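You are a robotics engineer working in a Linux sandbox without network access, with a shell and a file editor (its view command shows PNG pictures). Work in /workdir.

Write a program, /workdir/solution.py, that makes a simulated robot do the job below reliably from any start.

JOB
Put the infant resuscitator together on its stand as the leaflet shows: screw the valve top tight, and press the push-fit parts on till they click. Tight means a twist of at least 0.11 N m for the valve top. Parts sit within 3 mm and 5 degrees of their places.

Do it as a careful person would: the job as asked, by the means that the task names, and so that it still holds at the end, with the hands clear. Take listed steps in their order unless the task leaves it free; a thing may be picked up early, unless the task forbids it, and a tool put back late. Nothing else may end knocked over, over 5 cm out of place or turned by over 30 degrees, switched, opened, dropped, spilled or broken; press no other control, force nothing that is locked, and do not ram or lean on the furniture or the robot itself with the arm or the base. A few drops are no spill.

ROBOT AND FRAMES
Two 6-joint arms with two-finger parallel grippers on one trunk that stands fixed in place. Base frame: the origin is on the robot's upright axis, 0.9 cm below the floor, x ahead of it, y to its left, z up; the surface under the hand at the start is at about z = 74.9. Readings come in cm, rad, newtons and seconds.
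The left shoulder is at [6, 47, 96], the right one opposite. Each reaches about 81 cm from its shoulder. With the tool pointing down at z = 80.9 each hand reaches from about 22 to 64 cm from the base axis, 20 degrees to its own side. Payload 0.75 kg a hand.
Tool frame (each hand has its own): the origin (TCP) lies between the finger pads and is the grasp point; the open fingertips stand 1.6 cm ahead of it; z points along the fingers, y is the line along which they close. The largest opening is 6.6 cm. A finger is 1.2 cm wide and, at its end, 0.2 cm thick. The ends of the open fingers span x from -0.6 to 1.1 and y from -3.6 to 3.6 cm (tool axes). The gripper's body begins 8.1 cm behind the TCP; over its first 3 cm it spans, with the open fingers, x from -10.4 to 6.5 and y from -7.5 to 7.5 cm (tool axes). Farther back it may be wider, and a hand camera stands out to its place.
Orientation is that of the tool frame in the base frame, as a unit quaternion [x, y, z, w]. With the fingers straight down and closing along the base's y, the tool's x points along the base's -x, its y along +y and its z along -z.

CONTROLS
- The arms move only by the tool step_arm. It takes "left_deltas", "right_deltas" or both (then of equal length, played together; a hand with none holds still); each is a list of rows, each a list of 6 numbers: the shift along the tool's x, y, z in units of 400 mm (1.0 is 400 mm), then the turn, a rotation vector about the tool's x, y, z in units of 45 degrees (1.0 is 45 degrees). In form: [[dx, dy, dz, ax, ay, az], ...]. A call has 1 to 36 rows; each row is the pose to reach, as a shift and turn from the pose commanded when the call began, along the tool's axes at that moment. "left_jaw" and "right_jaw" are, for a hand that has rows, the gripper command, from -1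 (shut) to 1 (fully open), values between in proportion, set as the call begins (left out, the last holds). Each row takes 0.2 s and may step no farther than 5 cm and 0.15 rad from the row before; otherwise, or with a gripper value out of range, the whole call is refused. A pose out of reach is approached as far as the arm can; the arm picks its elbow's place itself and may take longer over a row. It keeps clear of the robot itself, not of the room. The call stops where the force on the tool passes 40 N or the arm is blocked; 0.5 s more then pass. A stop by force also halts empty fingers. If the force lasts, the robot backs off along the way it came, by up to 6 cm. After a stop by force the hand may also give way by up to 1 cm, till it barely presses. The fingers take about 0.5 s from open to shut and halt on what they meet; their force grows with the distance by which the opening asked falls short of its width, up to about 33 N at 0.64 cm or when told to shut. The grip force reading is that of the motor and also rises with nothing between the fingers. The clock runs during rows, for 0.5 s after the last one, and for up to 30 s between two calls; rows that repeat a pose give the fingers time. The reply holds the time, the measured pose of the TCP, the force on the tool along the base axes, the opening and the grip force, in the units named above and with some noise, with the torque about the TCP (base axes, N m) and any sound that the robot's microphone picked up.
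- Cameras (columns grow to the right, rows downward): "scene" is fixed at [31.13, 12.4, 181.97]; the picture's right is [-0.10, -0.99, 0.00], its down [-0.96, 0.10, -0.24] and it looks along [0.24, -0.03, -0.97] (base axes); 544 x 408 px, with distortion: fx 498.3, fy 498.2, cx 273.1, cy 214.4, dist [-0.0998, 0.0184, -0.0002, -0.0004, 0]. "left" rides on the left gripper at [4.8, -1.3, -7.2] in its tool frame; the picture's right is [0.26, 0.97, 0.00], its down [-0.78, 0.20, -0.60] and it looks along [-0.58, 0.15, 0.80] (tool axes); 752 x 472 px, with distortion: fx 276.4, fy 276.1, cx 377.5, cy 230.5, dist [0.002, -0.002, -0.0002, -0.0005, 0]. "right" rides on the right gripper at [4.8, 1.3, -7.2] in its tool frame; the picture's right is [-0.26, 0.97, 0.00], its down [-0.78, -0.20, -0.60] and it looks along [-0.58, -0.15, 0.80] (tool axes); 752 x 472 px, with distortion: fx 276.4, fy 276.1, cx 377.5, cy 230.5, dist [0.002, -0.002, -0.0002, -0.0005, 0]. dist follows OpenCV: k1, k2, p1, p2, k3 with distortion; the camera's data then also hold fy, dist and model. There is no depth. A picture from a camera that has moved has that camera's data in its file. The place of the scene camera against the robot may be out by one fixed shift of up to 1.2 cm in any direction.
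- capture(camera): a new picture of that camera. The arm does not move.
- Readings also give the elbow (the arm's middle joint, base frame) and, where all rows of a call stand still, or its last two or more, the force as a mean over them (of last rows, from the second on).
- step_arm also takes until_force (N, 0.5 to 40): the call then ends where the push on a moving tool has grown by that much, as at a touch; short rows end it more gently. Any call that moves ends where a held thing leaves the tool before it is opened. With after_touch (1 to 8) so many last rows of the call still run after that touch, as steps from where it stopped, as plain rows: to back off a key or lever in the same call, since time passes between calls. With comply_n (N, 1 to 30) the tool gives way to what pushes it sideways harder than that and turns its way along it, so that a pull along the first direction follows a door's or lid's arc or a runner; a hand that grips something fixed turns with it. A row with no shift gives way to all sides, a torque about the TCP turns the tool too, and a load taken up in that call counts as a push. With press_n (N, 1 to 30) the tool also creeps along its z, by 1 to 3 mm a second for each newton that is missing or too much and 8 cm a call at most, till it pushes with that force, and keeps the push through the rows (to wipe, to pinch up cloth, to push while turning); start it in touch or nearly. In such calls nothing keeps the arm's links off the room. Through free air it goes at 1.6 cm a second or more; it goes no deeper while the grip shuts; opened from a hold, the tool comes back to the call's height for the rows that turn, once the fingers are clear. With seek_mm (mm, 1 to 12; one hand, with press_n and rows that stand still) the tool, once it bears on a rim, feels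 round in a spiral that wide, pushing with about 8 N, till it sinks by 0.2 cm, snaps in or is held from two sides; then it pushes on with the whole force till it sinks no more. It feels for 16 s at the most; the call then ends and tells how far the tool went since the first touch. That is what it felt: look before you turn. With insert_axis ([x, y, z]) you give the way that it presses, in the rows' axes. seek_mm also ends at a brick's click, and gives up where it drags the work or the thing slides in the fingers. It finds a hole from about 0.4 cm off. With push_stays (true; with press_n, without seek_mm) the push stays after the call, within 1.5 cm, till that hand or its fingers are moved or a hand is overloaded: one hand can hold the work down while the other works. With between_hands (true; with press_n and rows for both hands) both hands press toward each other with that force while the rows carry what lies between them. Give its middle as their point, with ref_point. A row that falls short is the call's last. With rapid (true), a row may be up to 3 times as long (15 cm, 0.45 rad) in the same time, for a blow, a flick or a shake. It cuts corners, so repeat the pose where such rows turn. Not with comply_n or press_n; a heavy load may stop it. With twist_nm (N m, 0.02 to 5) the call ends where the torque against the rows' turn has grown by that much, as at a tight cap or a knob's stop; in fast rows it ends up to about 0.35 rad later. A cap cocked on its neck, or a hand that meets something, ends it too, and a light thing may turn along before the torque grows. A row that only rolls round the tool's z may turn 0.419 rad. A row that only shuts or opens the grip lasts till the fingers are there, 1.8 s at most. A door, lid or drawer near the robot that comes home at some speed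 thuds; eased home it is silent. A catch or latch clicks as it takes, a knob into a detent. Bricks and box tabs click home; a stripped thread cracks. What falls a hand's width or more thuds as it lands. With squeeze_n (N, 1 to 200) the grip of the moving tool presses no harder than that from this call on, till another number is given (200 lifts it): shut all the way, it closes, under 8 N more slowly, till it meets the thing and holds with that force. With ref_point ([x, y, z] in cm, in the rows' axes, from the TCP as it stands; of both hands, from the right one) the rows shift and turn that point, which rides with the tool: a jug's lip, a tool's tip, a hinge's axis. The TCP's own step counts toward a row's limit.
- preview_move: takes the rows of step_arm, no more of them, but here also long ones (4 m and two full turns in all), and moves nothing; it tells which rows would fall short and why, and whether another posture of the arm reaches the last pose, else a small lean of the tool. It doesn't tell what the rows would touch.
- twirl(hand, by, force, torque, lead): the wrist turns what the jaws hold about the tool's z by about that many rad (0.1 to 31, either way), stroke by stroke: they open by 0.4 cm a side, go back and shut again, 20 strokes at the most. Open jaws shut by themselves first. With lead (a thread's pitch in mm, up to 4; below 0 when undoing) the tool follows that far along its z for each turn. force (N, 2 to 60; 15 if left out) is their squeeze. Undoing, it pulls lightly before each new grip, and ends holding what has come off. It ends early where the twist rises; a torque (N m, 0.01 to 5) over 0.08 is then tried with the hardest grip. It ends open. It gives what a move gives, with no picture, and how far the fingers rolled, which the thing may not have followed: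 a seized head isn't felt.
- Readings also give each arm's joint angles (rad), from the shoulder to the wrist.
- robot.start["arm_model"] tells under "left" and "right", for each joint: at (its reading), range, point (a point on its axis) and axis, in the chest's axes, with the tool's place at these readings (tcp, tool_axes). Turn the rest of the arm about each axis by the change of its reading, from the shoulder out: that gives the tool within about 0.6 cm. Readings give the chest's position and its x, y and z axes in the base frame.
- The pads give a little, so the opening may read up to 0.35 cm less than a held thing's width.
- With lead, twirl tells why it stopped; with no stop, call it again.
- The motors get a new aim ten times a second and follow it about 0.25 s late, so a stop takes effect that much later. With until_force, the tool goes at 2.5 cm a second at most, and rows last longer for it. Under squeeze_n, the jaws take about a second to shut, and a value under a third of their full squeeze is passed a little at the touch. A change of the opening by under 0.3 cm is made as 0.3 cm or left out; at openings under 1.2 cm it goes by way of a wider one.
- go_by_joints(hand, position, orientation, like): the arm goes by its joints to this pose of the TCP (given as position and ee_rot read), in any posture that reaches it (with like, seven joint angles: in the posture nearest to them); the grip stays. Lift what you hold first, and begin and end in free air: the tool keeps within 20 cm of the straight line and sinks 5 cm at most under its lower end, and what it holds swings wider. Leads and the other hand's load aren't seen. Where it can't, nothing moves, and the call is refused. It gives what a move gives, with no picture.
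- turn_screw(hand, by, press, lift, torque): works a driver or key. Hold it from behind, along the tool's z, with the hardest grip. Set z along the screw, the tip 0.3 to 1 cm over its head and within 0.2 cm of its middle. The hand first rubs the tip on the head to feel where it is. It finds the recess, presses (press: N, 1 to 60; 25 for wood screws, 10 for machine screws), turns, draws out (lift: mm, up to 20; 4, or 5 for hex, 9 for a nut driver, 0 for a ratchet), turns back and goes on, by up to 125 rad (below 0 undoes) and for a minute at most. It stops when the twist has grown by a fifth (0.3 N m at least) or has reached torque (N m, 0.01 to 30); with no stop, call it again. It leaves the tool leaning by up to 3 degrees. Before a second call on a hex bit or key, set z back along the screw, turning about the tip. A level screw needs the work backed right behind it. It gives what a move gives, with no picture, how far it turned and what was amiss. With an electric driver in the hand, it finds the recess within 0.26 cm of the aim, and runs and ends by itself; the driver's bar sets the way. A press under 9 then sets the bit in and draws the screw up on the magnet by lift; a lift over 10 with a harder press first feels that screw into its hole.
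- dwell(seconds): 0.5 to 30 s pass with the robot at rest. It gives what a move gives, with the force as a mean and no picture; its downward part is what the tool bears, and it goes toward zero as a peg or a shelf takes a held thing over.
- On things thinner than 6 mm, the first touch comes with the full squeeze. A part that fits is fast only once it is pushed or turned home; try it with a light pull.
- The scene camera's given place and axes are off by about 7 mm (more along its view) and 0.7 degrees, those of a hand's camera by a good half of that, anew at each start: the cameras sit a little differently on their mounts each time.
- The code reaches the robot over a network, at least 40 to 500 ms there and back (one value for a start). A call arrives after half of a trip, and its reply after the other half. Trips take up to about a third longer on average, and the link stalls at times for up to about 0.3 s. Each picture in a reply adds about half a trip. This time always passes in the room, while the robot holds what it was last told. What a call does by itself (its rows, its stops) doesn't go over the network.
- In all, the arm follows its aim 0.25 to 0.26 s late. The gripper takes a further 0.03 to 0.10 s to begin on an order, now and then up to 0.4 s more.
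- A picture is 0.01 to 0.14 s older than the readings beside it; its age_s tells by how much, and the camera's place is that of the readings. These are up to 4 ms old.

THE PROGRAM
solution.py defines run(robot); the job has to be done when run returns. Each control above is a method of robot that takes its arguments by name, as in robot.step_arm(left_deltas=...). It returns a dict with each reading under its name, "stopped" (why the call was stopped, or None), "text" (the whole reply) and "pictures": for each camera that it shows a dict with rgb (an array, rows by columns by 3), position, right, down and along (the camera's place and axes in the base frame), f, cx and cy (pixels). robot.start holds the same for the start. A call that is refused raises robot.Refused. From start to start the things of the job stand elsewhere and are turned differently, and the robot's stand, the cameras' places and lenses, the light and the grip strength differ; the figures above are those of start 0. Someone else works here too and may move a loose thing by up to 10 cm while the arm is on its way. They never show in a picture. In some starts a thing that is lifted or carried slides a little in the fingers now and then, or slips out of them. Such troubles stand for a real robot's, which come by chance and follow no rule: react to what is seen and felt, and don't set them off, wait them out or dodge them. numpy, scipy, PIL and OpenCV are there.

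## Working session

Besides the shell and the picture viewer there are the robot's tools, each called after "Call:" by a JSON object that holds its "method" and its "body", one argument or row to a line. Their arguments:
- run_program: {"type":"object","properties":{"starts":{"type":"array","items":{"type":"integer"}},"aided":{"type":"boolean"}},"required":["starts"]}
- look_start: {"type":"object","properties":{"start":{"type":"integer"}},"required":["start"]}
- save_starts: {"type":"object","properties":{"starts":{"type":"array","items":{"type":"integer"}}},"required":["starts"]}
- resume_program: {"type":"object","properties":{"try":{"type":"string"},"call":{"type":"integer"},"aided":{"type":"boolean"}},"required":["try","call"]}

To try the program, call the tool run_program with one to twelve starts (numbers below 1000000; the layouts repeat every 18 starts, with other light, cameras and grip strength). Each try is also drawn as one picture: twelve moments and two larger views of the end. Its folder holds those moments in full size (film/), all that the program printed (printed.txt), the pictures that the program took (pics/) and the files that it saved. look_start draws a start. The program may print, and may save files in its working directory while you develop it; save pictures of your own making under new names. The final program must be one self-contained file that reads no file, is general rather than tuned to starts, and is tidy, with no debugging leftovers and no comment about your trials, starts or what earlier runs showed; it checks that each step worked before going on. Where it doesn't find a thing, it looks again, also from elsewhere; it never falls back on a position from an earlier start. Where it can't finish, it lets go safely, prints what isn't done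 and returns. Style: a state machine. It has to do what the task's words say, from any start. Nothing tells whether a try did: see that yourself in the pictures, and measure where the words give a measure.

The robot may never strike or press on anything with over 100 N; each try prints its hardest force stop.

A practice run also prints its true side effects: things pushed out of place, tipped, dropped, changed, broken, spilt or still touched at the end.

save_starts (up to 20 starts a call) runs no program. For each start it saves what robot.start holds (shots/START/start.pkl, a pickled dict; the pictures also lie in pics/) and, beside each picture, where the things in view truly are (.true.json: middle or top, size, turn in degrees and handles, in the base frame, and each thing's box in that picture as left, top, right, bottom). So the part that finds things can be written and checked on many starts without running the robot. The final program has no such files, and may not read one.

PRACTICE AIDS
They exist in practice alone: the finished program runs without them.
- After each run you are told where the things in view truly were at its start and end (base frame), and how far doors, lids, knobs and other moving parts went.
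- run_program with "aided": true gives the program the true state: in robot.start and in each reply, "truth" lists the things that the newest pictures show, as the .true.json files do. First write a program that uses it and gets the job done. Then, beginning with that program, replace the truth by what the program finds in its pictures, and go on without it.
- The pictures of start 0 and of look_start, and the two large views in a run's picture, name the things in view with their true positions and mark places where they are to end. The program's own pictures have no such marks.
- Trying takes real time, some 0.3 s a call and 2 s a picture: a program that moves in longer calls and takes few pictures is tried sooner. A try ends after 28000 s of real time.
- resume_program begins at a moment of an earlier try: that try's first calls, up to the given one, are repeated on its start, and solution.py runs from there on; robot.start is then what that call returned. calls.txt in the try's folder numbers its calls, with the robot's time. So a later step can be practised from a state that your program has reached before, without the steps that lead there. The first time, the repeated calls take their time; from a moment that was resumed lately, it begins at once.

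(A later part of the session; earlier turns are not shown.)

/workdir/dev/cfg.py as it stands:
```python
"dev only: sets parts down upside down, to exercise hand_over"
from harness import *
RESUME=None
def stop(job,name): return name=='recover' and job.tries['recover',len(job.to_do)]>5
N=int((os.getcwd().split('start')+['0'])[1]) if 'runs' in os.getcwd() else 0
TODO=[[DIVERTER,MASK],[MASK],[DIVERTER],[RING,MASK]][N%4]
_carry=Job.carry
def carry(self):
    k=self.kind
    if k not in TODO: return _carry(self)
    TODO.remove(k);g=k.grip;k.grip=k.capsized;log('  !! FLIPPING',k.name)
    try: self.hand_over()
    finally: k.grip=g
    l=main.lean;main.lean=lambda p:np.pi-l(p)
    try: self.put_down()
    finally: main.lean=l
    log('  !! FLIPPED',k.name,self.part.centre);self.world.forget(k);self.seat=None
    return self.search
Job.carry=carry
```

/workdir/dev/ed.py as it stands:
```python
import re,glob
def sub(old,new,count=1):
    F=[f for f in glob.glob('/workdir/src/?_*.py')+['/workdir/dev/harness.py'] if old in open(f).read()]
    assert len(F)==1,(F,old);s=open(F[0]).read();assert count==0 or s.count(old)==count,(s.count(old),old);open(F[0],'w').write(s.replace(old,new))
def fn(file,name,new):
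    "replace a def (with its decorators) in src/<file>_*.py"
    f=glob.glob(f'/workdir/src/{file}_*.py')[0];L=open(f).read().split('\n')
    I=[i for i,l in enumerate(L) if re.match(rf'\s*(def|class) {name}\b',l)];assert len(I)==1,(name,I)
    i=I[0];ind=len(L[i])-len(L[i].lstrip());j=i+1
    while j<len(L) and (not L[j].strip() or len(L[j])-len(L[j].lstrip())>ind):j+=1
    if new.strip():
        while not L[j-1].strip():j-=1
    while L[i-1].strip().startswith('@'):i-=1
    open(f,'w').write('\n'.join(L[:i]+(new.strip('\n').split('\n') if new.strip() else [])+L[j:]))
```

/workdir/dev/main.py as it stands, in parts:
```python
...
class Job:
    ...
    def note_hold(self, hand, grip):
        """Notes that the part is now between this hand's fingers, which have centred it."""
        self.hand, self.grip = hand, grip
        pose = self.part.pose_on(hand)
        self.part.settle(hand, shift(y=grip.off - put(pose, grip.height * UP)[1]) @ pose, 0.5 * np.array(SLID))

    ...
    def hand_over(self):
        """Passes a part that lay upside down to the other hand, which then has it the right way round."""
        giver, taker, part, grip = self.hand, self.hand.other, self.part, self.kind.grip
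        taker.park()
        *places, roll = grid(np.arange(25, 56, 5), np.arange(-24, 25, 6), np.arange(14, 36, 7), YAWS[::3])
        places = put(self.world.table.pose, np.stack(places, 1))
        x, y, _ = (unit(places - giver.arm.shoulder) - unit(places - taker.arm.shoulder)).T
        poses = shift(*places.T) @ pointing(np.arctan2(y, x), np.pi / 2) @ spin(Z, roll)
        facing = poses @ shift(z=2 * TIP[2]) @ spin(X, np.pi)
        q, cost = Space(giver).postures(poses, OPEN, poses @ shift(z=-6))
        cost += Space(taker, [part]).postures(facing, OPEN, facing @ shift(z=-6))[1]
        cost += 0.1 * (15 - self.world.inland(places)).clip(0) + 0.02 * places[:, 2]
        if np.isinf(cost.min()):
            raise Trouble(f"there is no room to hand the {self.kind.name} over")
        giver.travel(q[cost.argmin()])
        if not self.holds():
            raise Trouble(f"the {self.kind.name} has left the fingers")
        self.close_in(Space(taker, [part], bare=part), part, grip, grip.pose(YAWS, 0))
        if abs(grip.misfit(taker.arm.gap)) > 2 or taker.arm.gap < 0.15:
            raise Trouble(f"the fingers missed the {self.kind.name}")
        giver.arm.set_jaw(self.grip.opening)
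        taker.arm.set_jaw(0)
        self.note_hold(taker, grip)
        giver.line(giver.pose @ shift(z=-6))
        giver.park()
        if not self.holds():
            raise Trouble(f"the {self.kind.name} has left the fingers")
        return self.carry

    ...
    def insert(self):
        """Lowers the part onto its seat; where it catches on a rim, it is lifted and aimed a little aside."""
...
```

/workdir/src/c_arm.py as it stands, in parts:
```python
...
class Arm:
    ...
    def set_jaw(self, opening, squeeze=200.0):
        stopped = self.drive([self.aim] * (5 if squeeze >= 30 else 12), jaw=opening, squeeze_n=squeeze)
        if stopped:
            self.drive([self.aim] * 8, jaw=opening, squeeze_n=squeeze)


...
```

```bash
cd /workdir; sed -n 520,760p src/h_job.py; cat dev/harness.py; cat dev/cfg0.py
```

```text
    def push(self):
        """Pushes the part as hard as it can be without sliding in the fingers.

        Two are only set on lightly: the diverter, whose turn is checked before it clicks, and the limiter.
        """
        hand = self.hand
        hand.press(self.goal(0), self.foot(), 5 if self.kind in (DIVERTER, LIMITER) else 0.55 * hand.arm.grip_force)
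        return self.release

    def release(self):
        """Lets go of the part and draws the fingers off it; a pinch is eased first, so the wall does not cling."""
        self.hand.relax()
        if self.kind.grip.off:
            self.hand.arm.set_jaw(0, GENTLY)
        self.hand.arm.set_jaw(self.kind.grip.opening)
        self.expect_on_seat()
        self.hand.withdraw()
        return self.check

    def check(self):
        """Goes on to the next part only if this one is seen in its place and has clicked, where it should."""
        kind = self.kind
        self.things[STAND].loosen([0.1, 0.1, 0.01, 0.001, 0.001, 0.01])
        self.shake_tower()
        seen = self.watch()
        if not seen and not self.fast:
            self.expect_on_seat()
            self.hand.view(self.part.centre, 16, 0.7)
            seen = self.sees(self.hand, self.part) or self.world.measure_above(self.hand.look(), self.part)
        seated = norm(self.astray()[:3, 3]) < 0.28 and lean(self.astray()) < 0.08
        dbg('CHECK', kind.name, seen, self.fast, self.astray()[:3, 3], np.degrees(lean(self.astray())), np.degrees(heading(self.astray())), truth(kind))
        popped = self.link.pops and self.link.clicks < (kind.fit == "push")
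        if popped and self.may_try("mend", 2):
            return self.mend
        if not popped and (self.fast or (seen and seated and kind.fit == "lay")):
            self.to_do.pop(0)
            self.seat, self.link.clicks, self.link.pops, self.world.whim = None, 0, 0, 0
            return self.sight_side_arm if self.kind in (DIVERTER, LIMITER, None) else self.approach
        if not seen:
            self.world.forget(kind)
            raise Trouble(f"the {kind.name} did not stay on")
        askew = kind is DIVERTER and abs(heading(self.astray())) > 0.06 and self.may_try("turn", 3)
        started = self.height() < kind.narrows - 0.2 and not askew
        if started and kind.fit == "screw":
            return self.hold_body
        if started and kind is LIMITER and self.may_try("squeeze", 3):
            return self.squeeze_home
        if started and kind.ledge and self.may_try("press", 4):
            return self.press_home
        if popped:
            raise Hopeless("a joint has come loose and does not click home again")
        if not self.may_try("take off", 4):
            raise Trouble(f"the {kind.name} does not go home")
        return self.approach

    def press_home(self):
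        """Presses on the part from above with both fingertips."""
        hand, part, (radius, height) = self.hand, self.part, self.kind.ledge
        hand.other.park()
        opening = max(2 * radius - 0.2, 0)
        yaw, tilt = grid(YAWS, np.radians(np.arange(-55, 56, 5)))
        presses = shift(z=height + 0.5) @ pointing(yaw, tilt) @ shift(-TIP[0] - 0.4 * np.sign(tilt), 0, -TIP[2])
        q, cost = Space(hand).from_above(part.pose @ presses, opening, 5)
        best = (cost + tilt ** 2).argmin()
        if np.isinf(cost[best]):
            raise Trouble(f"the {self.kind.name} cannot be pressed from above")
        self.reach(hand, part, presses[best], q[best], opening, 0.9)
        hand.press(shift(z=-0.5) @ part.pose @ presses[best], TIP, 34 if self.kind.fit == "push" else 6)
        hand.line(shift(z=2) @ hand.pose)
        hand.withdraw()
        self.expect_on_seat()
        return self.check

    def squeeze_home(self):
        """Squeezes the limiter and the side arm together, since a hard push on that arm would tip the tower."""
        left, self.hand = self.hands
        left.park()
        self.take_by_the_side(self.hand, self.part)
        if not self.fast:
            self.hand.press(self.hand.pose, TIP, 5 * self.tries["squeeze", len(self.to_do)])
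        self.leave_by_the_side(self.hand, self.part)
        self.expect_on_seat()
        return self.check

    def mend(self):
        """A joint has popped loose: presses the bag and the valve body down again, until one of them clicks."""
        hand, clicks = self.hand, self.link.clicks
        hand.other.park()
        for kind in (BAG, BODY):
            if kind not in self.to_do and self.link.clicks <= clicks:
                self.take_by_the_side(hand, self.things[kind])
                hand.press(hand.pose, TIP, 36)
                self.leave_by_the_side(hand, self.things[kind])
        hand.view(self.part.centre, 16, 0.7)
        return self.check

    def steady(self):
        """Sets the valve top on its thread and leaves the screwing to the hand that is nearer."""
        body = self.things[BODY]
        self.hand.press(self.goal(0), self.foot(), 6)
        self.hand.relax()
        self.hand.arm.set_jaw(TOP.grip.opening)
        self.part.loosen([0.05, 0.05, 0.1, 0.02, 0.02, FIXED], body)
        self.hand = min(self.hands, key=lambda hand: norm(body.centre - hand.arm.shoulder))
        return self.hold_body

    def upright_on_top(self):
        """The posture, with the wrist not rolled, that holds the valve top most nearly along its axis."""
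        arm, foot = self.hand.arm, self.part.pose[:3, 3]
        x, y, _ = foot - arm.shoulder
        poses = pointing(np.arctan2(y, x), np.radians(np.arange(60))) @ shift(z=-TIP[2])
        q = arm.ik(shift(*foot + TOP.grip.height * UP) @ poses, self.hand.rest)
        return q[(self.hand.room(q)[:, 2] > 0).argmax()]

    def hold_body(self):
        """The other hand takes the valve body from the side, so that it cannot turn along."""
        hand, helper, body = self.hand, self.hand.other, self.things[BODY]
        upright = self.upright_on_top()
        if norm(hand.pose[:3, 3] - self.part.centre) > 3:
            helper.withdraw()
            helper.park()
            hand.travel(hand.arm.ik(hand.arm.fk(upright) @ shift(5, 0, -1), upright), jaw=TOP.grip.opening)
            self.sees(hand, self.part, body)
            hand.line(hand.arm.fk(self.upright_on_top()))
        self.take_by_the_side(helper, body, [(upright + roll * ROLL, OPEN) for roll in np.arange(-3, 3.1, 0.4)])
        return self.screw

    def twist(self, more):
        replies = [self.link.reply] + [self.link.call("dwell", seconds=0.5) for _ in range(more)]
        return np.mean([reply[self.hand.side + "_torque"][2] for reply in replies])

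    def screw(self):
        """One stroke of the wrist, or less if the twist shows that the valve top is tight."""
        hand, arm, top = self.hand, self.hand.arm, self.part
        if not self.may_try("stroke", 12):
            raise Trouble("the valve top does not get tight")
        arm.set_jaw(TOP.grip.opening)
        top.settle(self.things[BODY], shift(z=self.height()) @ self.seat, [0.03, 0.03, 0.2, 0.01, 0.01, FIXED])
        q = hand.as_read(arm.ik(raised(hand.pose, 0.4), hand.q))
        arm.follow([q, q * (1 - ROLL) - 2.75 * ROLL])
        self.shake_tower()
        self.watch()
        pose = arm.fk(self.upright_on_top() * (1 - ROLL) + hand.q * ROLL)
        if not hand.arrive(pose, TIP * UP):
            return self.screw
        hand.touch(TOP.grip)
        arm.set_jaw(0, 20)
        dbg('stroke', self.astray()[:3, 3], np.degrees(np.pi - lean(pose)), truth(TOP), truth(BODY))
        if abs(arm.gap - TOP.grip.width) > 0.5:
            raise Trouble("the fingers missed the valve top")
        aim = hand.bearing(hand.pose, -3 * UP)
        for angle in np.arange(0.3, 5.5, 0.3):
            if arm.drive([aim + angle * ROLL] * 2):
                break
            if self.twist(0) > TIGHT - 0.03 and self.twist(5) > TIGHT:
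                dbg('tight', angle, self.twist(5), self.height())
                self.tight = self.height() < 0.35
                if self.tight:
                    return self.let_go
        return self.screw

    def let_go(self):
        """The other hand lets go of the valve body, after pressing it home again if it has popped loose."""
        helper = self.hand.other
        self.hand.relax()
        if self.link.clicks < 0:
            helper.press(helper.pose, TIP, 26)
        self.leave_by_the_side(helper, self.things[BODY])
        return self.release

    # Ending

    def square_up(self):
        """Turns the whole resuscitator in the socket until side arm and spout are square to the stand."""
        if self.link.clicks < 0:
            raise Hopeless("a joint has come loose")
        hand, grip = self.hands[1], LIMITER.grip
        stand, housing, body, limiter = (self.things[kind] for kind in (STAND, HOUSING, BODY, LIMITER))
        askew = np.mean([wrap(4 * heading(self.things[kind].pose_on(stand))) / 4 for kind in (BODY, DIVERTER)])
        dbg('askew', np.degrees(askew), truth(BODY), truth(STAND))
        holds = grip.pose(*grid(YAWS, TILTS[np.abs(TILTS) < 1.6]))
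        q, cost = Space(hand, [limiter]).from_above(limiter.pose @ holds, grip.opening, 5)
        if abs(askew) < np.radians(2) or np.isinf(cost.min()) or not self.may_try("square up", 3):
            return self.finish if abs(askew) < np.radians(5) else self.give_up
        self.reach(hand, limiter, holds[cost.argmin()], q[cost.argmin()], grip.opening)
        hand.touch(grip)
        hand.line(body.pose @ spin(Z, -askew) @ inv(body.pose) @ hand.pose, 0.1)
        hand.arm.set_jaw(grip.opening)
        housing.settle(stand, housing.pose_on(stand) @ spin(Z, -askew), [0.1, 0.1, 0.05, 0.01, 0.01, 0.1])
        hand.withdraw()
        return self.sight_side_arm

    def finish(self):
        for hand in self.hands:
            hand.park()
        print("The resuscitator is put together.")

    def recover(self):
        """Gets the hands clear, keeping hold of the part if it is still held, and looks where the stand is."""
        self.world.whim = min(self.world.whim + 1, 3)
        for hand in self.hands:
            hand.arm.anchor()
        if self.held and self.fast:
            return self.release
        if self.held and not self.holds():
            if self.seat is not None and norm(self.astray()[:2, 3]) > 3:
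                self.seat = None
            self.world.forget(self.kind)
        for hand in [self.hand.other] if self.held else self.hands:
            hand.get_clear()
        if STAND not in self.things:
            return self.search
        self.find_stand(self.hand.other)
        if not self.to_do:
            return self.sight_side_arm
        if self.part and self.part.parent in self.tower:
            return self.check
        if self.held:
            return self.choose_spot if self.kind is HOUSING else self.carry
        if self.part and self.tries["recover", len(self.to_do)] % 3 == 0:
            self.world.false_leads[self.kind].append(self.part.centre)
            return self.search
        return self.calibrate if self.kind is HOUSING else self.approach

    def give_up(self):
        """Sets down what is held, gets the hands clear and says what is left to do."""
        steps = [self.put_down] if self.held else []
        self.tries.clear()
        for step in steps + [hand.get_clear for hand in self.hands]:
            try:
                step()
            except Trouble as trouble:
                print(f"give_up: {trouble}")
        print("Not done:", ", ".join(f"mounting the {kind.name}" for kind in self.to_do) or "squaring up")


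def run(robot):
    job = Job(robot)
    job.run(job.survey)
"""dev wrapper: records calls, checkpoints states, logs errors against truth. Config in /workdir/dev/cfg.py"""
import main, lib, pickle, os, time, glob, traceback, importlib
from main import *
np.set_printoptions(precision=2,suppress=True,linewidth=220)
NAMES={'stand':'resuscitator stand','bag':'resuscitator bag','leaflet':'resuscitator leaflet'}
KINDS={k.name:k for k in vars(main).values() if isinstance(k,Kind)}
Kind.__reduce__=lambda s:(kind_named,(s.name,))
def kind_named(n): return KINDS[n]
Link.__getstate__=lambda s:{k:(v if k!='reply' else {a:b for a,b in v.items() if a!='pictures'}) for k,v in s.__dict__.items() if k!='robot'}
Link.pops=0;Arm.anchored=True;Arm.gripping=False
Hand.__getstate__=lambda s:dict(s.__dict__,picture=None)
class G: truth={};f=None;rec=None;pic=0;t0=0;job=None;k=0
def log(*a): print(G.rec.n-1,*a,file=G.f,flush=True)
main.print=lambda *a:(log('PRINT',*a),print(*a))
main.dbg=lambda *a:log('   dbg',*[np.round(x,2) if isinstance(x,float) else x for x in a])
main.truth=lambda k:(lambda t:t and '%s %s yaw %d tilt %d'%(k.name,t['centre'],t['yaw'],t['tilt']))(tr(k))
def tcentre(kind,t): return np.array([{'valve body':2,'exhaust diverter':.55}.get(kind.name,0),0,t['size'][2]/2])
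def tr(kind): return G.truth.get(NAMES.get(kind.name,kind.name))
def truepose(kind,t):
    R=spin(Z,np.radians(t['yaw'])+{'exhaust diverter':np.pi,'leaflet':np.pi/2}.get(kind.name,0))@spin(Y,np.radians(t['tilt']))
    return shift(*t['centre'])@R@shift(*-tcentre(kind,t))
def overlay(pic,kind,pose,screens,text,size=240):
    o=Outline(pic,kind,pose,screens,3.);cc=put(pose,kind.centre);c=pic.pixels(cc);h=max(kind.size*pic.f/max(cc[2],3)*1.15,16)
    im,M=lib.crop((255*(pic.rgb/255)**.75).astype(np.uint8),c,h,size)
    for p,w in zip(o.pixels@M[:,:2].T+M[:,2],o.weights): cv2.circle(im,tuple(int(v) for v in np.rint(p*8)),6,(255,0,255) if w>.3 else (255,255,0),-1,cv2.LINE_AA,3)
    if pic.camera.parent: im=im[::-1,::-1].copy()
    im[:14]//=3;cv2.putText(im,text,(2,11),0,.4,(255,255,255),1,cv2.LINE_AA);return im
_pic=Link.picture
def picture(self,camera):
    o=self.robot.capture(camera=camera);self.listen(o)
    if o.get('heard'):log('  !! heard in capture',o['heard'])
    for n,t in lib.truth(o).items():
        old=G.truth.get(n);j=G.job;k=KINDS.get({v:k for k,v in NAMES.items()}.get(n,n));T=j and j.things.get(k)
        if old and norm(np.subtract(t['centre'],old['centre']))>1 and not (T and k is j.kind and T.parent is not j.world.table): log('  !! MOVED',n,old['centre'],t['centre'],t.get('tilt'))
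    G.truth.update(lib.truth(o));o['pictures'][camera].update(cam=camera,n=G.rec.n-1);return o['pictures'][camera]
Link.picture=picture
_measure=World.measure
_track=main.track
def track(*a,**k): G.last=a[:5];return _track(*a,**k)
main.track=track
def measure(self,pic,thing,*a,**k):
    c0=thing.centre;fit=_measure(self,pic,thing,*a,**k);t=tr(thing.kind);P=thing.pose
    if fit.share>0.02:
        _,shape,exp,doubt,scr=G.last
        pickle.dump(dict(n=pic.data['n'],cam=pic.data['cam'],white=pic.white,kind=thing.kind.name,squash=None if shape is thing.kind else shape.solids[0].place,exp=exp,doubt=doubt,scr=[(next((k.name for k in KINDS.values() if k.solids is s),s),e) for s,e in scr],pose=fit.pose,q=fit.quality,share=fit.share,err=t and put(P,tcentre(thing.kind,t))-t['centre'],state=G.state,held=thing.parent in self.hands,loose=thing.parent is self.table),G.seen);G.seen.flush()
        log('   see',pic.data['cam'],thing.kind.name,'q %.2f sh %.2f d %.0f'%(fit.quality,fit.share,norm(fit.pose[:3,3])),'moved',thing.centre-c0,*(('err',put(P,tcentre(thing.kind,t))-t['centre'],'tilt %.1f/%d'%(np.degrees(lean(P)),t['tilt'])) if t else ('tilt %.1f'%np.degrees(lean(P)),)))
        G.k+=1;cv2.imwrite('fits/%04d_%04d.jpg'%(G.rec.n-1,G.k),overlay(pic,thing.kind,fit.pose,self.screens(pic,thing),'%d %s %s %.2f'%(G.rec.n-1,pic.data['cam'][0],thing.kind.name,fit.quality))[...,::-1])
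    return fit
World.measure=measure
_call=Link.call
def call(self,name,**kw):
    o=_call(self,name,**kw)
    x=[l for l in o['text'].split('\n') if not l.startswith(('left_','right_','chest','time','right joints','left joints','stops so'))]
    if x:log('  !!',x)
    return o
Link.call=call
_jaw=Arm.set_jaw
def set_jaw(self,*a,**k):
    _jaw(self,*a,**k);log('   jaw',self.side,a,'gap',self.gap,'force',self.grip_force)
Arm.set_jaw=set_jaw
_follow=Arm.follow
def follow(self,path,pace=1.,free=True,**k):
    q=self.q.copy();_follow(self,path,pace,free,**k)
    if free: print(self.side=='left' and 1 or 0,*q,*path[-1],*self.aim,*self.q,*self.urge,file=open('moves.txt','a'))
Arm.follow=follow
_line=Hand.line
def line(self,pose,*a,**k):
    r=_line(self,pose,*a,**k);log('   line',self.side,'miss',put(self.pose,TIP)-put(pose,TIP),'q',self.q,'dq',np.round(1000*(self.q-self.arm.ik(pose,self.q)),1),'lean %.0f'%np.degrees(np.pi-lean(pose)));return r
Hand.line=line
_step=Job.step
def step(self,state):
    n=G.rec.n-1;G.state=name=state.__name__
    log('STATE',name,self.kind.name if self.to_do else '','t %.0f cpu %.0f'%(self.link.reply['time_s'],time.process_time()-G.t0))
    pickle.dump((self,name,G.truth),open('ck/%04d_%s.pkl'%(n,name),'wb'))
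    if G.cfg.stop(self,name): return None
    return _step(self,state)
Job.step=step
_note=World.note
def note(self,kind,pose,spread):
    new=kind not in self.things;T=_note(self,kind,pose,spread);t=tr(kind)
    if new: log('   found',kind.name,T.centre,'tilt %.0f'%np.degrees(lean(pose)),*(('true',t['centre'],t['tilt']) if t else ()))
    return T
World.note=note
def run(robot,resume=None,rec=None):
    import cfg;G.cfg=cfg;G.t0=time.process_time()
    for d in('fits','ck'):os.makedirs(d,exist_ok=True)
    G.f=open('log.txt','w');G.seen=open('seen.pkl','wb');G.rec=robot=rec or lib.Rec(robot)
    try:
        if resume or robot.start['time_s']>0:
            r,n,*nm=resume or cfg.RESUME
            job,name,G.truth=pickle.load(open(sorted(glob.glob(f'/workdir/runs/{r}*/ck/{n:04d}_{nm[0] if nm else ""}*.pkl'),key=os.path.getmtime)[0],'rb'));job.link.robot=robot;robot.n=n+1;G.job=job
            job.run(getattr(job,getattr(cfg,'STATE',None) or name))
        else:
            G.truth=lib.truth(robot.start);G.job=job=Job(robot);job.run(job.survey)
    except Exception:
        log(traceback.format_exc());print(traceback.format_exc()[-150:])
    log('END cpu %.0f'%(time.process_time()-G.t0))
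from harness import *
RESUME=None
def stop(job,name): return name=='recover' and job.tries['recover',len(job.to_do)]>3
```

```bash
cd /workdir; grep -n -A28 'FLIPPING face' runs/045_start303/log.txt | cut -c1-260 | head -70; sed -n '/def touch/,/def [a-z_]*(/p' src/f_world.py
```

```text
1113:811   !! FLIPPING face mask
1114-813    see right face mask q 0.78 sh 0.95 d 13 moved [0.   0.01 0.  ] err [ 0.16 -0.26 -0.07] tilt 99.4/99
1115-816    see left face mask q 0.76 sh 0.97 d 12 moved [0.04 0.04 0.06] err [ 0.2  -0.22 -0.01] tilt 99.5/99
1116-817    line left miss [-0.01  0.05 -0.3 ] q [-0.7   0.45  1.62  1.2  -0.69 -1.49] dq [-0.7  1.7  6.2 -8.9  1.9 15.8] lean 80
1117-818    see left face mask q 0.72 sh 0.97 d 9 moved [-0.02  0.02  0.01] err [ 0.18 -0.21  0.01] tilt 99.5/99
1118-819    line left miss [ 0.07  0.03 -0.04] q [-0.73  0.51  1.52  1.22 -0.65 -1.54] dq [ 1.1  0.7 -1.7  4.9  1.4 -3.1] lean 80
1119-820    line left miss [-0.   -0.07 -0.09] q [-0.74  0.51  1.52  1.22 -0.65 -1.55] dq [-0.9  2.1 -3.4  7.1  2.3 -8. ] lean 80
1120-821    jaw left (0, 6) gap 5.54 force 4.4
1121-822   !! ['heard: thud', 'stopped in row 1 (left hand): the held thing left the tool; the commanded pose is now the measured one']
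1122-823    jaw right (6.6,) gap 6.6 force 0.1
1123-824    jaw left (0,) gap 0.0 force 16.9
1124-825    line right miss [-0.13 -0.01  1.  ] q [ 0.39  0.38  1.86  1.88  1.22 -0.22] dq [  1.5 -20.8   1.2   3.1  -2.4  -1.4] lean 90
1125-827 PRINT carry: the face mask has left the fingers
1126-827 STATE recover face mask t 2014 cpu 164
1127-834   !! MOVED face mask [44.7, -3.3, 102.4] [57.2, -0.3, 76.5] 68
1128-834    see right stand q 0.75 sh 0.51 d 27 moved [-0.    0.01 -0.  ] err [ 0.07 -0.01  0.03] tilt 0.3/0
1129-836 STATE approach face mask t 2051 cpu 165
1130-836 STATE search face mask t 2051 cpu 165
1131-859    found tray [56.   27.5  74.73] tilt 0
1132-859    see left tray q 0.67 sh 0.58 d 44 moved [0. 0. 0.] tilt 0.0
1133-859    see left tray q 0.56 sh 0.93 d 46 moved [0. 0. 0.] tilt 0.0
1134-859    see left tray q 0.57 sh 0.91 d 49 moved [0. 0. 0.] tilt 0.0
1135-859    see left tray q 0.61 sh 0.73 d 50 moved [-0.18  0.08 -0.  ] tilt 0.0
1136-859    see left tray q 0.60 sh 0.92 d 55 moved [0.2  0.08 0.  ] tilt 0.0
1137-859    see right tray q 0.00 sh 0.09 d 68 moved [0. 0. 0.] tilt 0.0
1138-859    see right tray q 0.57 sh 0.40 d 71 moved [0. 0. 0.] tilt 0.0
1139-859    see right tray q 0.00 sh 0.04 d 78 moved [0. 0. 0.] tilt 0.0
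1140-859    see scene tray q 0.71 sh 1.00 d 148 moved [-0.16 -0.06  0.  ] tilt 0.1
1141-859    found tray [ 50.5  -29.5   74.71] tilt 0
    def touch(self, grip):
        """Shuts the fingers gently; in a pinch they first come near the wall, so as not to fling the part."""
        if grip.off:
            self.arm.set_jaw(grip.width + 0.05)
        self.arm.set_jaw(0, GENTLY)

    def relax(self):
```

```bash
cd /workdir; for f in runs/04[1-5]_start*/log.txt; do if grep -q 'STATE hand_over face' $f; then echo "== $f"; grep -A16 'STATE hand_over face' $f | grep -v '  line ' | cut -c1-200; fi; done; echo; for f in runs/045_start*/log.txt; do echo "== $f"; grep -E 'FLIPP|PRINT' $f | cut -c1-120 | head -14; done
```

```text
== runs/041_start185/log.txt
868 STATE hand_over face mask t 2395 cpu 331
870    see left face mask q 0.66 sh 0.96 d 7 moved [-0.01 -0.    0.01] err [0.11 0.28 0.35] tilt 90.4/91
873    see right face mask q 0.64 sh 0.91 d 19 moved [-0.03 -0.01 -0.01] err [0.09 0.28 0.33] tilt 90.5/91
875    see right face mask q 0.65 sh 0.91 d 15 moved [-0.02 -0.02  0.  ] err [0.07 0.26 0.33] tilt 90.4/91
883    jaw right (0, 6) gap 5.38 force 7.1
884    jaw right (0, 200.0) gap 2.86 force 4.4
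885    jaw left (6.6,) gap 6.58 force 0.0
889    see right face mask q 0.75 sh 0.94 d 13 moved [-0.01  0.01 -0.04] err [0.06 0.3  0.29] tilt 90.8/91
889 STATE carry face mask t 2467 cpu 338
892 STATE align face mask t 2490 cpu 338
893    see right face mask q 0.74 sh 0.97 d 13 moved [ 0.01  0.01 -0.02] err [0.17 0.15 0.37] tilt 1.2/1
894    see left bag q 0.75 sh 0.12 d 34 moved [ 0.01  0.06 -0.  ] err [0.19 0.12 0.45] tilt 0.4/0
== runs/041_start186/log.txt
890 STATE hand_over face mask t 2144 cpu 281
892    see left face mask q 0.66 sh 0.96 d 7 moved [-0.01  0.01  0.01] err [ 0.71 -0.12  0.07] tilt 91.1/91
895    see right face mask q 0.73 sh 0.94 d 18 moved [-0.02 -0.02 -0.08] err [ 0.69 -0.14 -0.  ] tilt 91.3/91
897    see right face mask q 0.73 sh 0.94 d 14 moved [-0.   -0.01 -0.  ] err [ 0.69 -0.15 -0.01] tilt 91.3/91
902    jaw right (0, 6) gap 4.61 force 3.2
903    jaw right (0, 200.0) gap 3.52 force 21.3
904   !! ['heard: thud, thud, thud', 'stopped in row 1 (right hand): the held thing left the tool; the commanded pose is now the measured one']
904 PRINT hand_over: go_by_joints was refused: it found no way there; nothing moved
904 STATE recover face mask t 2189 cpu 288
904 PRINT recover: go_by_joints was refused: it found no way there; nothing moved
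904 STATE recover face mask t 2189 cpu 288
904 PRINT recover: go_by_joints was refused: it found no way there; nothing moved
== runs/041_start188/log.txt
959 STATE hand_over face mask t 2220 cpu 351
962    see left face mask q 0.55 sh 0.95 d 7 moved [ 0.02 -0.27  0.03] err [ 0.01 -0.04  0.05] tilt 92.1/90
965    see right face mask q 0.56 sh 0.96 d 18 moved [-0.02  0.01 -0.03] err [-0.   -0.03  0.02] tilt 92.2/90
967    see right face mask q 0.44 sh 0.91 d 15 moved [0.   0.01 0.  ] err [ 0.   -0.02  0.02] tilt 92.1/90
970    jaw right (0, 6) gap 5.38 force 7.5
971    jaw right (0, 200.0) gap 4.06 force 28.1
972   !! ["left hand out of reach, approached as far as the arm can: row 1 (row 1: the arm can't take that pose from this posture; short by 0.0 cm and 0.07 rad)"]
972 PRINT hand_over: go_by_joints was refused: it found no way there; nothing moved
972 STATE recover face mask t 2264 cpu 358
972 PRINT recover: go_by_joints was refused: it found no way there; nothing moved
972 STATE recover face mask t 2264 cpu 358
972 PRINT recover: go_by_joints was refused: it found no way there; nothing moved
972 STATE recover face mask t 2264 cpu 358
972 PRINT recover: go_by_joints was refused: it found no way there; nothing moved
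== runs/041_start192/log.txt
924 STATE hand_over face mask t 2058 cpu 238
927    see left face mask q 0.56 sh 0.96 d 7 moved [-0.01 -0.02  0.  ] err [ 0.2   0.1  -0.01] tilt 90.6/91
930    see right face mask q 0.65 sh 0.90 d 18 moved [-0.04  0.03 -0.07] err [ 0.16  0.13 -0.08] tilt 90.6/91
932    see right face mask q 0.70 sh 0.90 d 15 moved [ 0.02  0.04 -0.01] err [ 0.19  0.17 -0.09] tilt 90.7/91
937    jaw right (0, 6) gap 5.38 force 7.1
938    jaw right (0, 200.0) gap 4.29 force 28.0
939    jaw left (6.6,) gap 6.6 force 0.0
942    see right face mask q 0.71 sh 0.95 d 12 moved [-0.1   0.14 -0.18] err [ 0.13  0.25 -0.07] tilt 89.2/89
942 STATE carry face mask t 2127 cpu 245
942 STATE put_down face mask t 2127 cpu 245
942    dbg pd 1.33 0.0 min 1.33
== runs/041_start194/log.txt
963 STATE hand_over face mask t 2313 cpu 370
966    see left face mask q 0.56 sh 0.96 d 6 moved [-0.06  0.03 -0.01] err [-0.22  0.19 -0.05] tilt 90.7/90
969    see right face mask q 0.61 sh 0.95 d 18 moved [ 0.01 -0.03 -0.03] err [-0.22  0.16 -0.08] tilt 90.8/90
971    see right face mask q 0.60 sh 0.90 d 14 moved [-0.01 -0.04  0.01] err [-0.22  0.12 -0.07] tilt 90.8/90
975    jaw right (0, 6) gap 5.37 force 7.6
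976    jaw right (0, 200.0) gap 3.62 force 31.3
977    jaw left (6.6,) gap 6.59 force 0.0
981    see right face mask q 0.68 sh 0.96 d 12 moved [ 0.   -0.04 -0.15] err [-0.29  0.11  0.  ] tilt 90.2/90
981 STATE carry face mask t 2374 cpu 376
981 STATE put_down face mask t 2374 cpu 376
981    dbg pd 0.78 0.0 min 0.78
== runs/045_start308/log.txt
966 STATE hand_over face mask t 2203 cpu 242
969    see left face mask q 0.68 sh 0.96 d 7 moved [0.03 0.04 0.01] err [ 0.56  0.16 -0.36] tilt 90.9/91
972    see right face mask q 0.68 sh 0.98 d 18 moved [ 0.03 -0.03  0.  ] err [ 0.59  0.14 -0.35] tilt 90.9/91
974    see right face mask q 0.76 sh 0.95 d 14 moved [-0.03 -0.04 -0.01] err [ 0.56  0.09 -0.36] tilt 91.0/91
977    jaw right (0, 6) gap 5.38 force 8.2
978   !! ['stopped in row 2 (right hand): the held thing left the tool; the commanded pose is now the measured one']
980    jaw left (6.6,) gap 6.58 force 0.1
981    jaw right (0,) gap 2.58 force 31.9
985    see right face mask q 0.23 sh 0.98 d 12 moved [0. 0. 0.] err [0.12 0.28 0.78] tilt 91.3/67
986    see right face mask q 0.28 sh 0.98 d 12 moved [0. 0. 0.] err [0.12 0.28 0.78] tilt 91.3/67
987    see right face mask q 0.29 sh 0.98 d 12 moved [0. 0. 0.] err [0.12 0.28 0.78] tilt 91.3/67
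987 STATE carry face mask t 2272 cpu 249
987 STATE put_down face mask t 2272 cpu 249

== runs/045_start300/log.txt
238 PRINT pick: the valve body is no longer where it was
619   !! FLIPPING exhaust diverter
648   !! FLIPPED exhaust diverter [46.96 18.04 74.  ]
798   !! FLIPPING face mask
819 PRINT carry: the face mask has left the fingers
1002 PRINT search: there is nowhere else to look
1002 PRINT Not done: mounting the face mask, mounting the pressure limiter
== runs/045_start301/log.txt
81 PRINT pull_stand: the stand is no longer where it was
722   !! FLIPPING face mask
739 PRINT carry: the face mask has left the fingers
907 PRINT search: there is nowhere else to look
907 PRINT Not done: mounting the face mask, mounting the pressure limiter
== runs/045_start302/log.txt
611   !! FLIPPING exhaust diverter
639   !! FLIPPED exhaust diverter [47.01 18.04 75.46]
921 PRINT The resuscitator is put together.
== runs/045_start303/log.txt
599   !! FLIPPING membrane ring
624   !! FLIPPED membrane ring [52.96 26.97 75.69]
811   !! FLIPPING face mask
827 PRINT carry: the face mask has left the fingers
989 PRINT The resuscitator is put together.
== runs/045_start304/log.txt
602   !! FLIPPING exhaust diverter
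628   !! FLIPPED exhaust diverter [43.98 23.93 75.28]
760   !! FLIPPING face mask
777 PRINT carry: the face mask has left the fingers
947 PRINT search: there is nowhere else to look
947 PRINT Not done: mounting the face mask, mounting the pressure limiter
== runs/045_start305/log.txt
625 PRINT screw: something is in the right arm's way
859   !! FLIPPING face mask
876 PRINT carry: the face mask has left the fingers
910 PRINT pick: the face mask is no longer where it was
924 PRINT pick: the face mask is no longer where it was
960 PRINT pick: the face mask is no longer where it was
974 PRINT pick: the face mask is no longer where it was
1035 PRINT pick: the face mask is no longer where it was
== runs/045_start306/log.txt
355 PRINT pick: the valve top is no longer where it was
637   !! FLIPPING exhaust diverter
670   !! FLIPPED exhaust diverter [50.   20.96 75.65]
1001 PRINT The resuscitator is put together.
== runs/045_start307/log.txt
566   !! FLIPPING membrane ring
589   !! FLIPPED membrane ring [44.04 15.04 75.46]
762   !! FLIPPING face mask
780 PRINT carry: the face mask has left the fingers
945 PRINT The resuscitator is put together.
== runs/045_start308/log.txt
75 PRINT pick: the intake housing is no longer where it was
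672 PRINT pick: the right arm was stopped: stopped in row 7 (right hand): the held thing left the tool; the commanded po
716   !! FLIPPING exhaust diverter
749   !! FLIPPED exhaust diverter [49.9  21.02 76.3 ]
902   !! FLIPPING face mask
920 PRINT carry: the right arm was stopped: stopped in row 9 (left hand): the held thing left the tool; the commanded po
1014 PRINT carry: the right arm was stopped: stopped in row 12 (right hand): the held thing left the tool; the commanded
1188 PRINT The resuscitator is put together.
== runs/045_start309/log.txt
724   !! FLIPPING face mask
741 PRINT carry: the face mask has left the fingers
913 PRINT The resuscitator is put together.
== runs/045_start310/log.txt
38 PRINT calibrate: the stand is no longer where it was
694   !! FLIPPING exhaust diverter
728   !! FLIPPED exhaust diverter [46.98 26.94 75.39]
1044 PRINT The resuscitator is put together.
== runs/045_start311/log.txt
571   !! FLIPPING membrane ring
598   !! FLIPPED membrane ring [44.01 15.06 74.51]
760   !! FLIPPING face mask
778 PRINT carry: the face mask has left the fingers
936 PRINT The resuscitator is put together.
```

```bash
cd /workdir; python - <<'E'
import sys; sys.path.insert(0,'dev')
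from ed import *
sub('''        giver.arm.set_jaw(self.grip.opening)
        taker.arm.set_jaw(0)
        self.note_hold(taker, grip)''','''        taker.arm.set_jaw(0)
        giver.arm.set_jaw(self.grip.opening)
        self.note_hold(taker, grip)''')
E
awk '$1>=815 && $1<=880' runs/045_start300/log.txt | grep -v '  line ' | grep -v tray | cut -c1-200 | head -50; echo ------; awk '$1>=876 && $1<=930' runs/045_start305/log.txt | grep -v '  line '| grep -v tray | cut -c1-200 | head -50; ls runs/045_start300 runs/045_start300/film
```

```text
815    jaw right (6.6,) gap 6.56 force 0.1
816    jaw left (0,) gap 0.08 force 0.1
819 PRINT carry: the face mask has left the fingers
819 STATE recover face mask t 2028 cpu 237
826   !! MOVED face mask [44.3, 2.3, 101.4] [48.6, -1.0, 75.6] 83
826    see right stand q 0.82 sh 0.48 d 27 moved [ 0.03 -0.02  0.  ] err [0.11 0.09 0.08] tilt 0.3/0
828 STATE approach face mask t 2063 cpu 237
828 STATE search face mask t 2063 cpu 237
851    found leaflet [85.42 -2.42 82.05] tilt 0 true [83.9, -3.0, 86.4] 0
851    dbg guess pressure limiter 0.85 [ 49.14 -27.81  75.02] 89.76
851    found pressure limiter [ 49.14 -27.81  75.02] tilt 90 true [49.0, -28.0, 74.9] 90
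851    see right pressure limiter q 0.88 sh 1.00 d 43 moved [0.09 0.03 0.  ] err [0.23 0.22 0.12] tilt 89.8/90
851    see right pressure limiter q 0.87 sh 1.00 d 47 moved [ 0.04 -0.01  0.01] err [0.27 0.21 0.13] tilt 89.8/90
851    see right pressure limiter q 0.87 sh 1.00 d 47 moved [-0.06  0.03  0.01] err [0.21 0.24 0.13] tilt 89.8/90
851    see right pressure limiter q 0.85 sh 1.00 d 51 moved [-0.01 -0.02 -0.  ] err [0.2  0.21 0.13] tilt 89.8/90
851    see scene pressure limiter q 0.73 sh 1.00 d 109 moved [-0.01 -0.03  0.01] err [0.19 0.18 0.14] tilt 89.8/90
851    dbg guess face mask 0.46 [48.81 -1.04 75.34] 68.11
851    found face mask [48.81 -1.04 75.34] tilt 68 true [48.6, -1.0, 75.6] 83
851    see left face mask q 0.65 sh 0.53 d 48 moved [0. 0. 0.] err [ 0.21 -0.04 -0.26] tilt 68.1/83
851    see right face mask q 0.48 sh 0.83 d 49 moved [0. 0. 0.] err [ 0.21 -0.04 -0.26] tilt 68.1/83
851    see right face mask q 0.34 sh 0.99 d 51 moved [0. 0. 0.] err [ 0.21 -0.04 -0.26] tilt 68.1/83
851    see left face mask q 0.51 sh 0.98 d 50 moved [0. 0. 0.] err [ 0.21 -0.04 -0.26] tilt 68.1/83
851    see right face mask q 0.40 sh 0.70 d 61 moved [0. 0. 0.] err [ 0.21 -0.04 -0.26] tilt 68.1/83
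851    see left face mask q 0.67 sh 0.38 d 60 moved [0. 0. 0.] err [ 0.21 -0.04 -0.26] tilt 68.1/83
851    see scene face mask q 0.59 sh 1.00 d 107 moved [0.01 0.1  0.  ] err [ 0.22  0.07 -0.26] tilt 68.1/83
851    found leaflet [85.42 -2.42 82.05] tilt 0 true [83.9, -3.0, 86.4] 0
851 STATE approach face mask t 2116 cpu 266
854    see right face mask q 0.31 sh 1.00 d 20 moved [0. 0. 0.] err [ 0.22  0.07 -0.26] tilt 68.1/83
854    dbg guess face mask 0.35 [47.76 31.39 75.81] 165.69
854 STATE approach face mask t 2155 cpu 269
854 STATE search face mask t 2155 cpu 269
879    found leaflet [85.42 -2.4  82.05] tilt 0 true [83.9, -3.0, 86.4] 0
879    dbg guess pressure limiter 0.84 [ 49.29 -27.81  75.02] 89.76
879    found pressure limiter [ 49.29 -27.81  75.02] tilt 90 true [49.0, -28.0, 74.9] 90
879    see right pressure limiter q 0.82 sh 1.00 d 42 moved [-0.02  0.01 -0.  ] err [0.26 0.2  0.12] tilt 89.8/90
879    see right pressure limiter q 0.85 sh 1.00 d 45 moved [ 0.02 -0.01  0.01] err [0.29 0.18 0.13] tilt 89.8/90
879    see right pressure limiter q 0.83 sh 0.77 d 47 moved [-0.03  0.01 -0.  ] err [0.26 0.19 0.12] tilt 89.8/90
879    see right pressure limiter q 0.88 sh 1.00 d 49 moved [0.03 0.01 0.01] err [0.29 0.21 0.13] tilt 89.8/90
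879    see right pressure limiter q 0.86 sh 1.00 d 53 moved [-0.   -0.02 -0.  ] err [0.29 0.19 0.13] tilt 89.8/90
879    see scene pressure limiter q 0.71 sh 1.00 d 109 moved [-0.06 -0.02  0.01] err [0.23 0.17 0.14] tilt 89.8/90
879    dbg guess face mask 0.39 [48.81 -1.04 75.34] 68.11
879    found leaflet [85.42 -2.4  82.06] tilt 0 true [83.9, -3.0, 86.4] 0
879 STATE search face mask t 2221 cpu 297
------
876 PRINT carry: the face mask has left the fingers
876 STATE recover face mask t 1872 cpu 213
882   !! MOVED face mask [44.5, -3.7, 108.3] [63.4, 26.2, 76.3] 173
882    see right stand q 0.82 sh 0.69 d 30 moved [ 0.   -0.01 -0.  ] err [ 0.25  0.18 -0.15] tilt 0.3/0
883 STATE approach face mask t 1902 cpu 214
883 STATE search face mask t 1902 cpu 214
906    found leaflet [ 75.82 -38.56  81.91] tilt 0 true [73.7, -39.0, 86.5] 0
906    dbg guess face mask 0.4 [62.11 27.06 75.91] 0.0
906    dbg guess pressure limiter 0.83 [ 40.44 -30.06  74.94] 89.76
906    found pressure limiter [ 40.44 -30.06  74.94] tilt 90 true [39.9, -30.4, 75.1] 90
906    see right pressure limiter q 0.92 sh 1.00 d 41 moved [ 0.02  0.01 -0.  ] err [ 0.56  0.34 -0.16] tilt 89.8/90
906    see right pressure limiter q 0.80 sh 1.00 d 43 moved [ 0.01 -0.06  0.01] err [ 0.57  0.29 -0.15] tilt 89.8/90
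906    see right pressure limiter q 0.85 sh 1.00 d 43 moved [-0.01  0.05  0.02] err [ 0.56  0.33 -0.13] tilt 89.8/90
906    see right pressure limiter q 0.86 sh 1.00 d 45 moved [-0.01 -0.03 -0.01] err [ 0.55  0.31 -0.14] tilt 89.8/90
906    see left pressure limiter q 0.71 sh 0.62 d 65 moved [0. 0. 0.] err [ 0.55  0.31 -0.14] tilt 89.8/90
906    see scene pressure limiter q 0.79 sh 1.00 d 120 moved [-0.04  0.02 -0.01] err [ 0.51  0.32 -0.15] tilt 89.8/90
906    dbg guess face mask 0.55 [63.91 26.76 75.91] 180.0
906    found face mask [63.91 26.76 75.91] tilt 180 true [63.4, 26.2, 76.3] 173
906    see left face mask q 0.64 sh 1.00 d 43 moved [-0.02  0.04  0.  ] err [ 0.5   0.61 -0.39] tilt 180.0/173
906    see left face mask q 0.64 sh 1.00 d 47 moved [0.02 0.   0.  ] err [ 0.52  0.61 -0.39] tilt 180.0/173
906    see left face mask q 0.81 sh 0.30 d 51 moved [0. 0. 0.] err [ 0.52  0.61 -0.39] tilt 180.0/173
906    see left face mask q 0.56 sh 1.00 d 58 moved [0. 0. 0.] err [ 0.52  0.61 -0.39] tilt 180.0/173
906    see scene face mask q 0.55 sh 1.00 d 104 moved [0. 0. 0.] err [ 0.52  0.61 -0.39] tilt 180.0/173
906    found leaflet [ 75.82 -38.56  81.91] tilt 0 true [73.7, -39.0, 86.5] 0
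906 STATE approach face mask t 1946 cpu 243
908    see left face mask q 0.42 sh 1.00 d 21 moved [0. 0. 0.] err [ 0.52  0.61 -0.39] tilt 180.0/173
908    dbg guess face mask 0.48 [63.26 26.96 75.91] 180.0
908    found face mask [63.26 26.96 75.91] tilt 180 true [63.4, 26.2, 76.3] 173
908    see left face mask q 0.40 sh 1.00 d 20 moved [ 0.06 -0.03 -0.  ] err [-0.08  0.73 -0.39] tilt 180.0/173
908 STATE pick face mask t 1982 cpu 246
908    dbg hold left 11.96 10.0 0.0 [-0.31  1.07  0.83 -0.09  1.09  0.5 ]
910    see left face mask q 0.35 sh 1.00 d 11 moved [0. 0. 0.] err [-0.08  0.73 -0.39] tilt 180.0/173
910 PRINT pick: the face mask is no longer where it was
910 STATE recover face mask t 1988 cpu 246
917    see right stand q 0.76 sh 0.65 d 26 moved [ 0.01 -0.02  0.  ] err [ 0.27  0.16 -0.14] tilt 0.3/0
919 STATE approach face mask t 2018 cpu 247
921    see left face mask q 0.38 sh 1.00 d 18 moved [0. 0. 0.] err [-0.08  0.73 -0.38] tilt 180.0/173
921    dbg guess face mask 0.52 [63.16 26.91 75.91] 180.0
921    found face mask [63.16 26.91 75.91] tilt 180 true [63.4, 26.2, 76.3] 173
921    see left face mask q 0.38 sh 1.00 d 18 moved [ 0.22 -0.07 -0.01] err [-0.01  0.64 -0.39] tilt 180.0/173
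921 STATE pick face mask t 2025 cpu 249
921    dbg hold left 11.66 -10.0 0.0 [-0.37  1.06  0.86  0.1   1.08  2.58]
924    see left face mask q 0.34 sh 1.00 d 12 moved [0. 0. 0.] err [-0.01  0.64 -0.39] tilt 180.0/173
924 PRINT pick: the face mask is no longer where it was
924 STATE recover face mask t 2037 cpu 249
runs/045_start300:
calls.txt
ck
film
film.png
fits
log.pkl
log.txt
moves.txt
pics
printed.txt
seen.pkl
solution.py

runs/045_start300/film:
00_0s.png
01_48s.png
02_182s.png
03_287s.png
04_446s.png
05_862s.png
06_1073s.png
07_1466s.png
08_1745s.png
09_2064s.png
10_2525s.png
11_2659s.png
```

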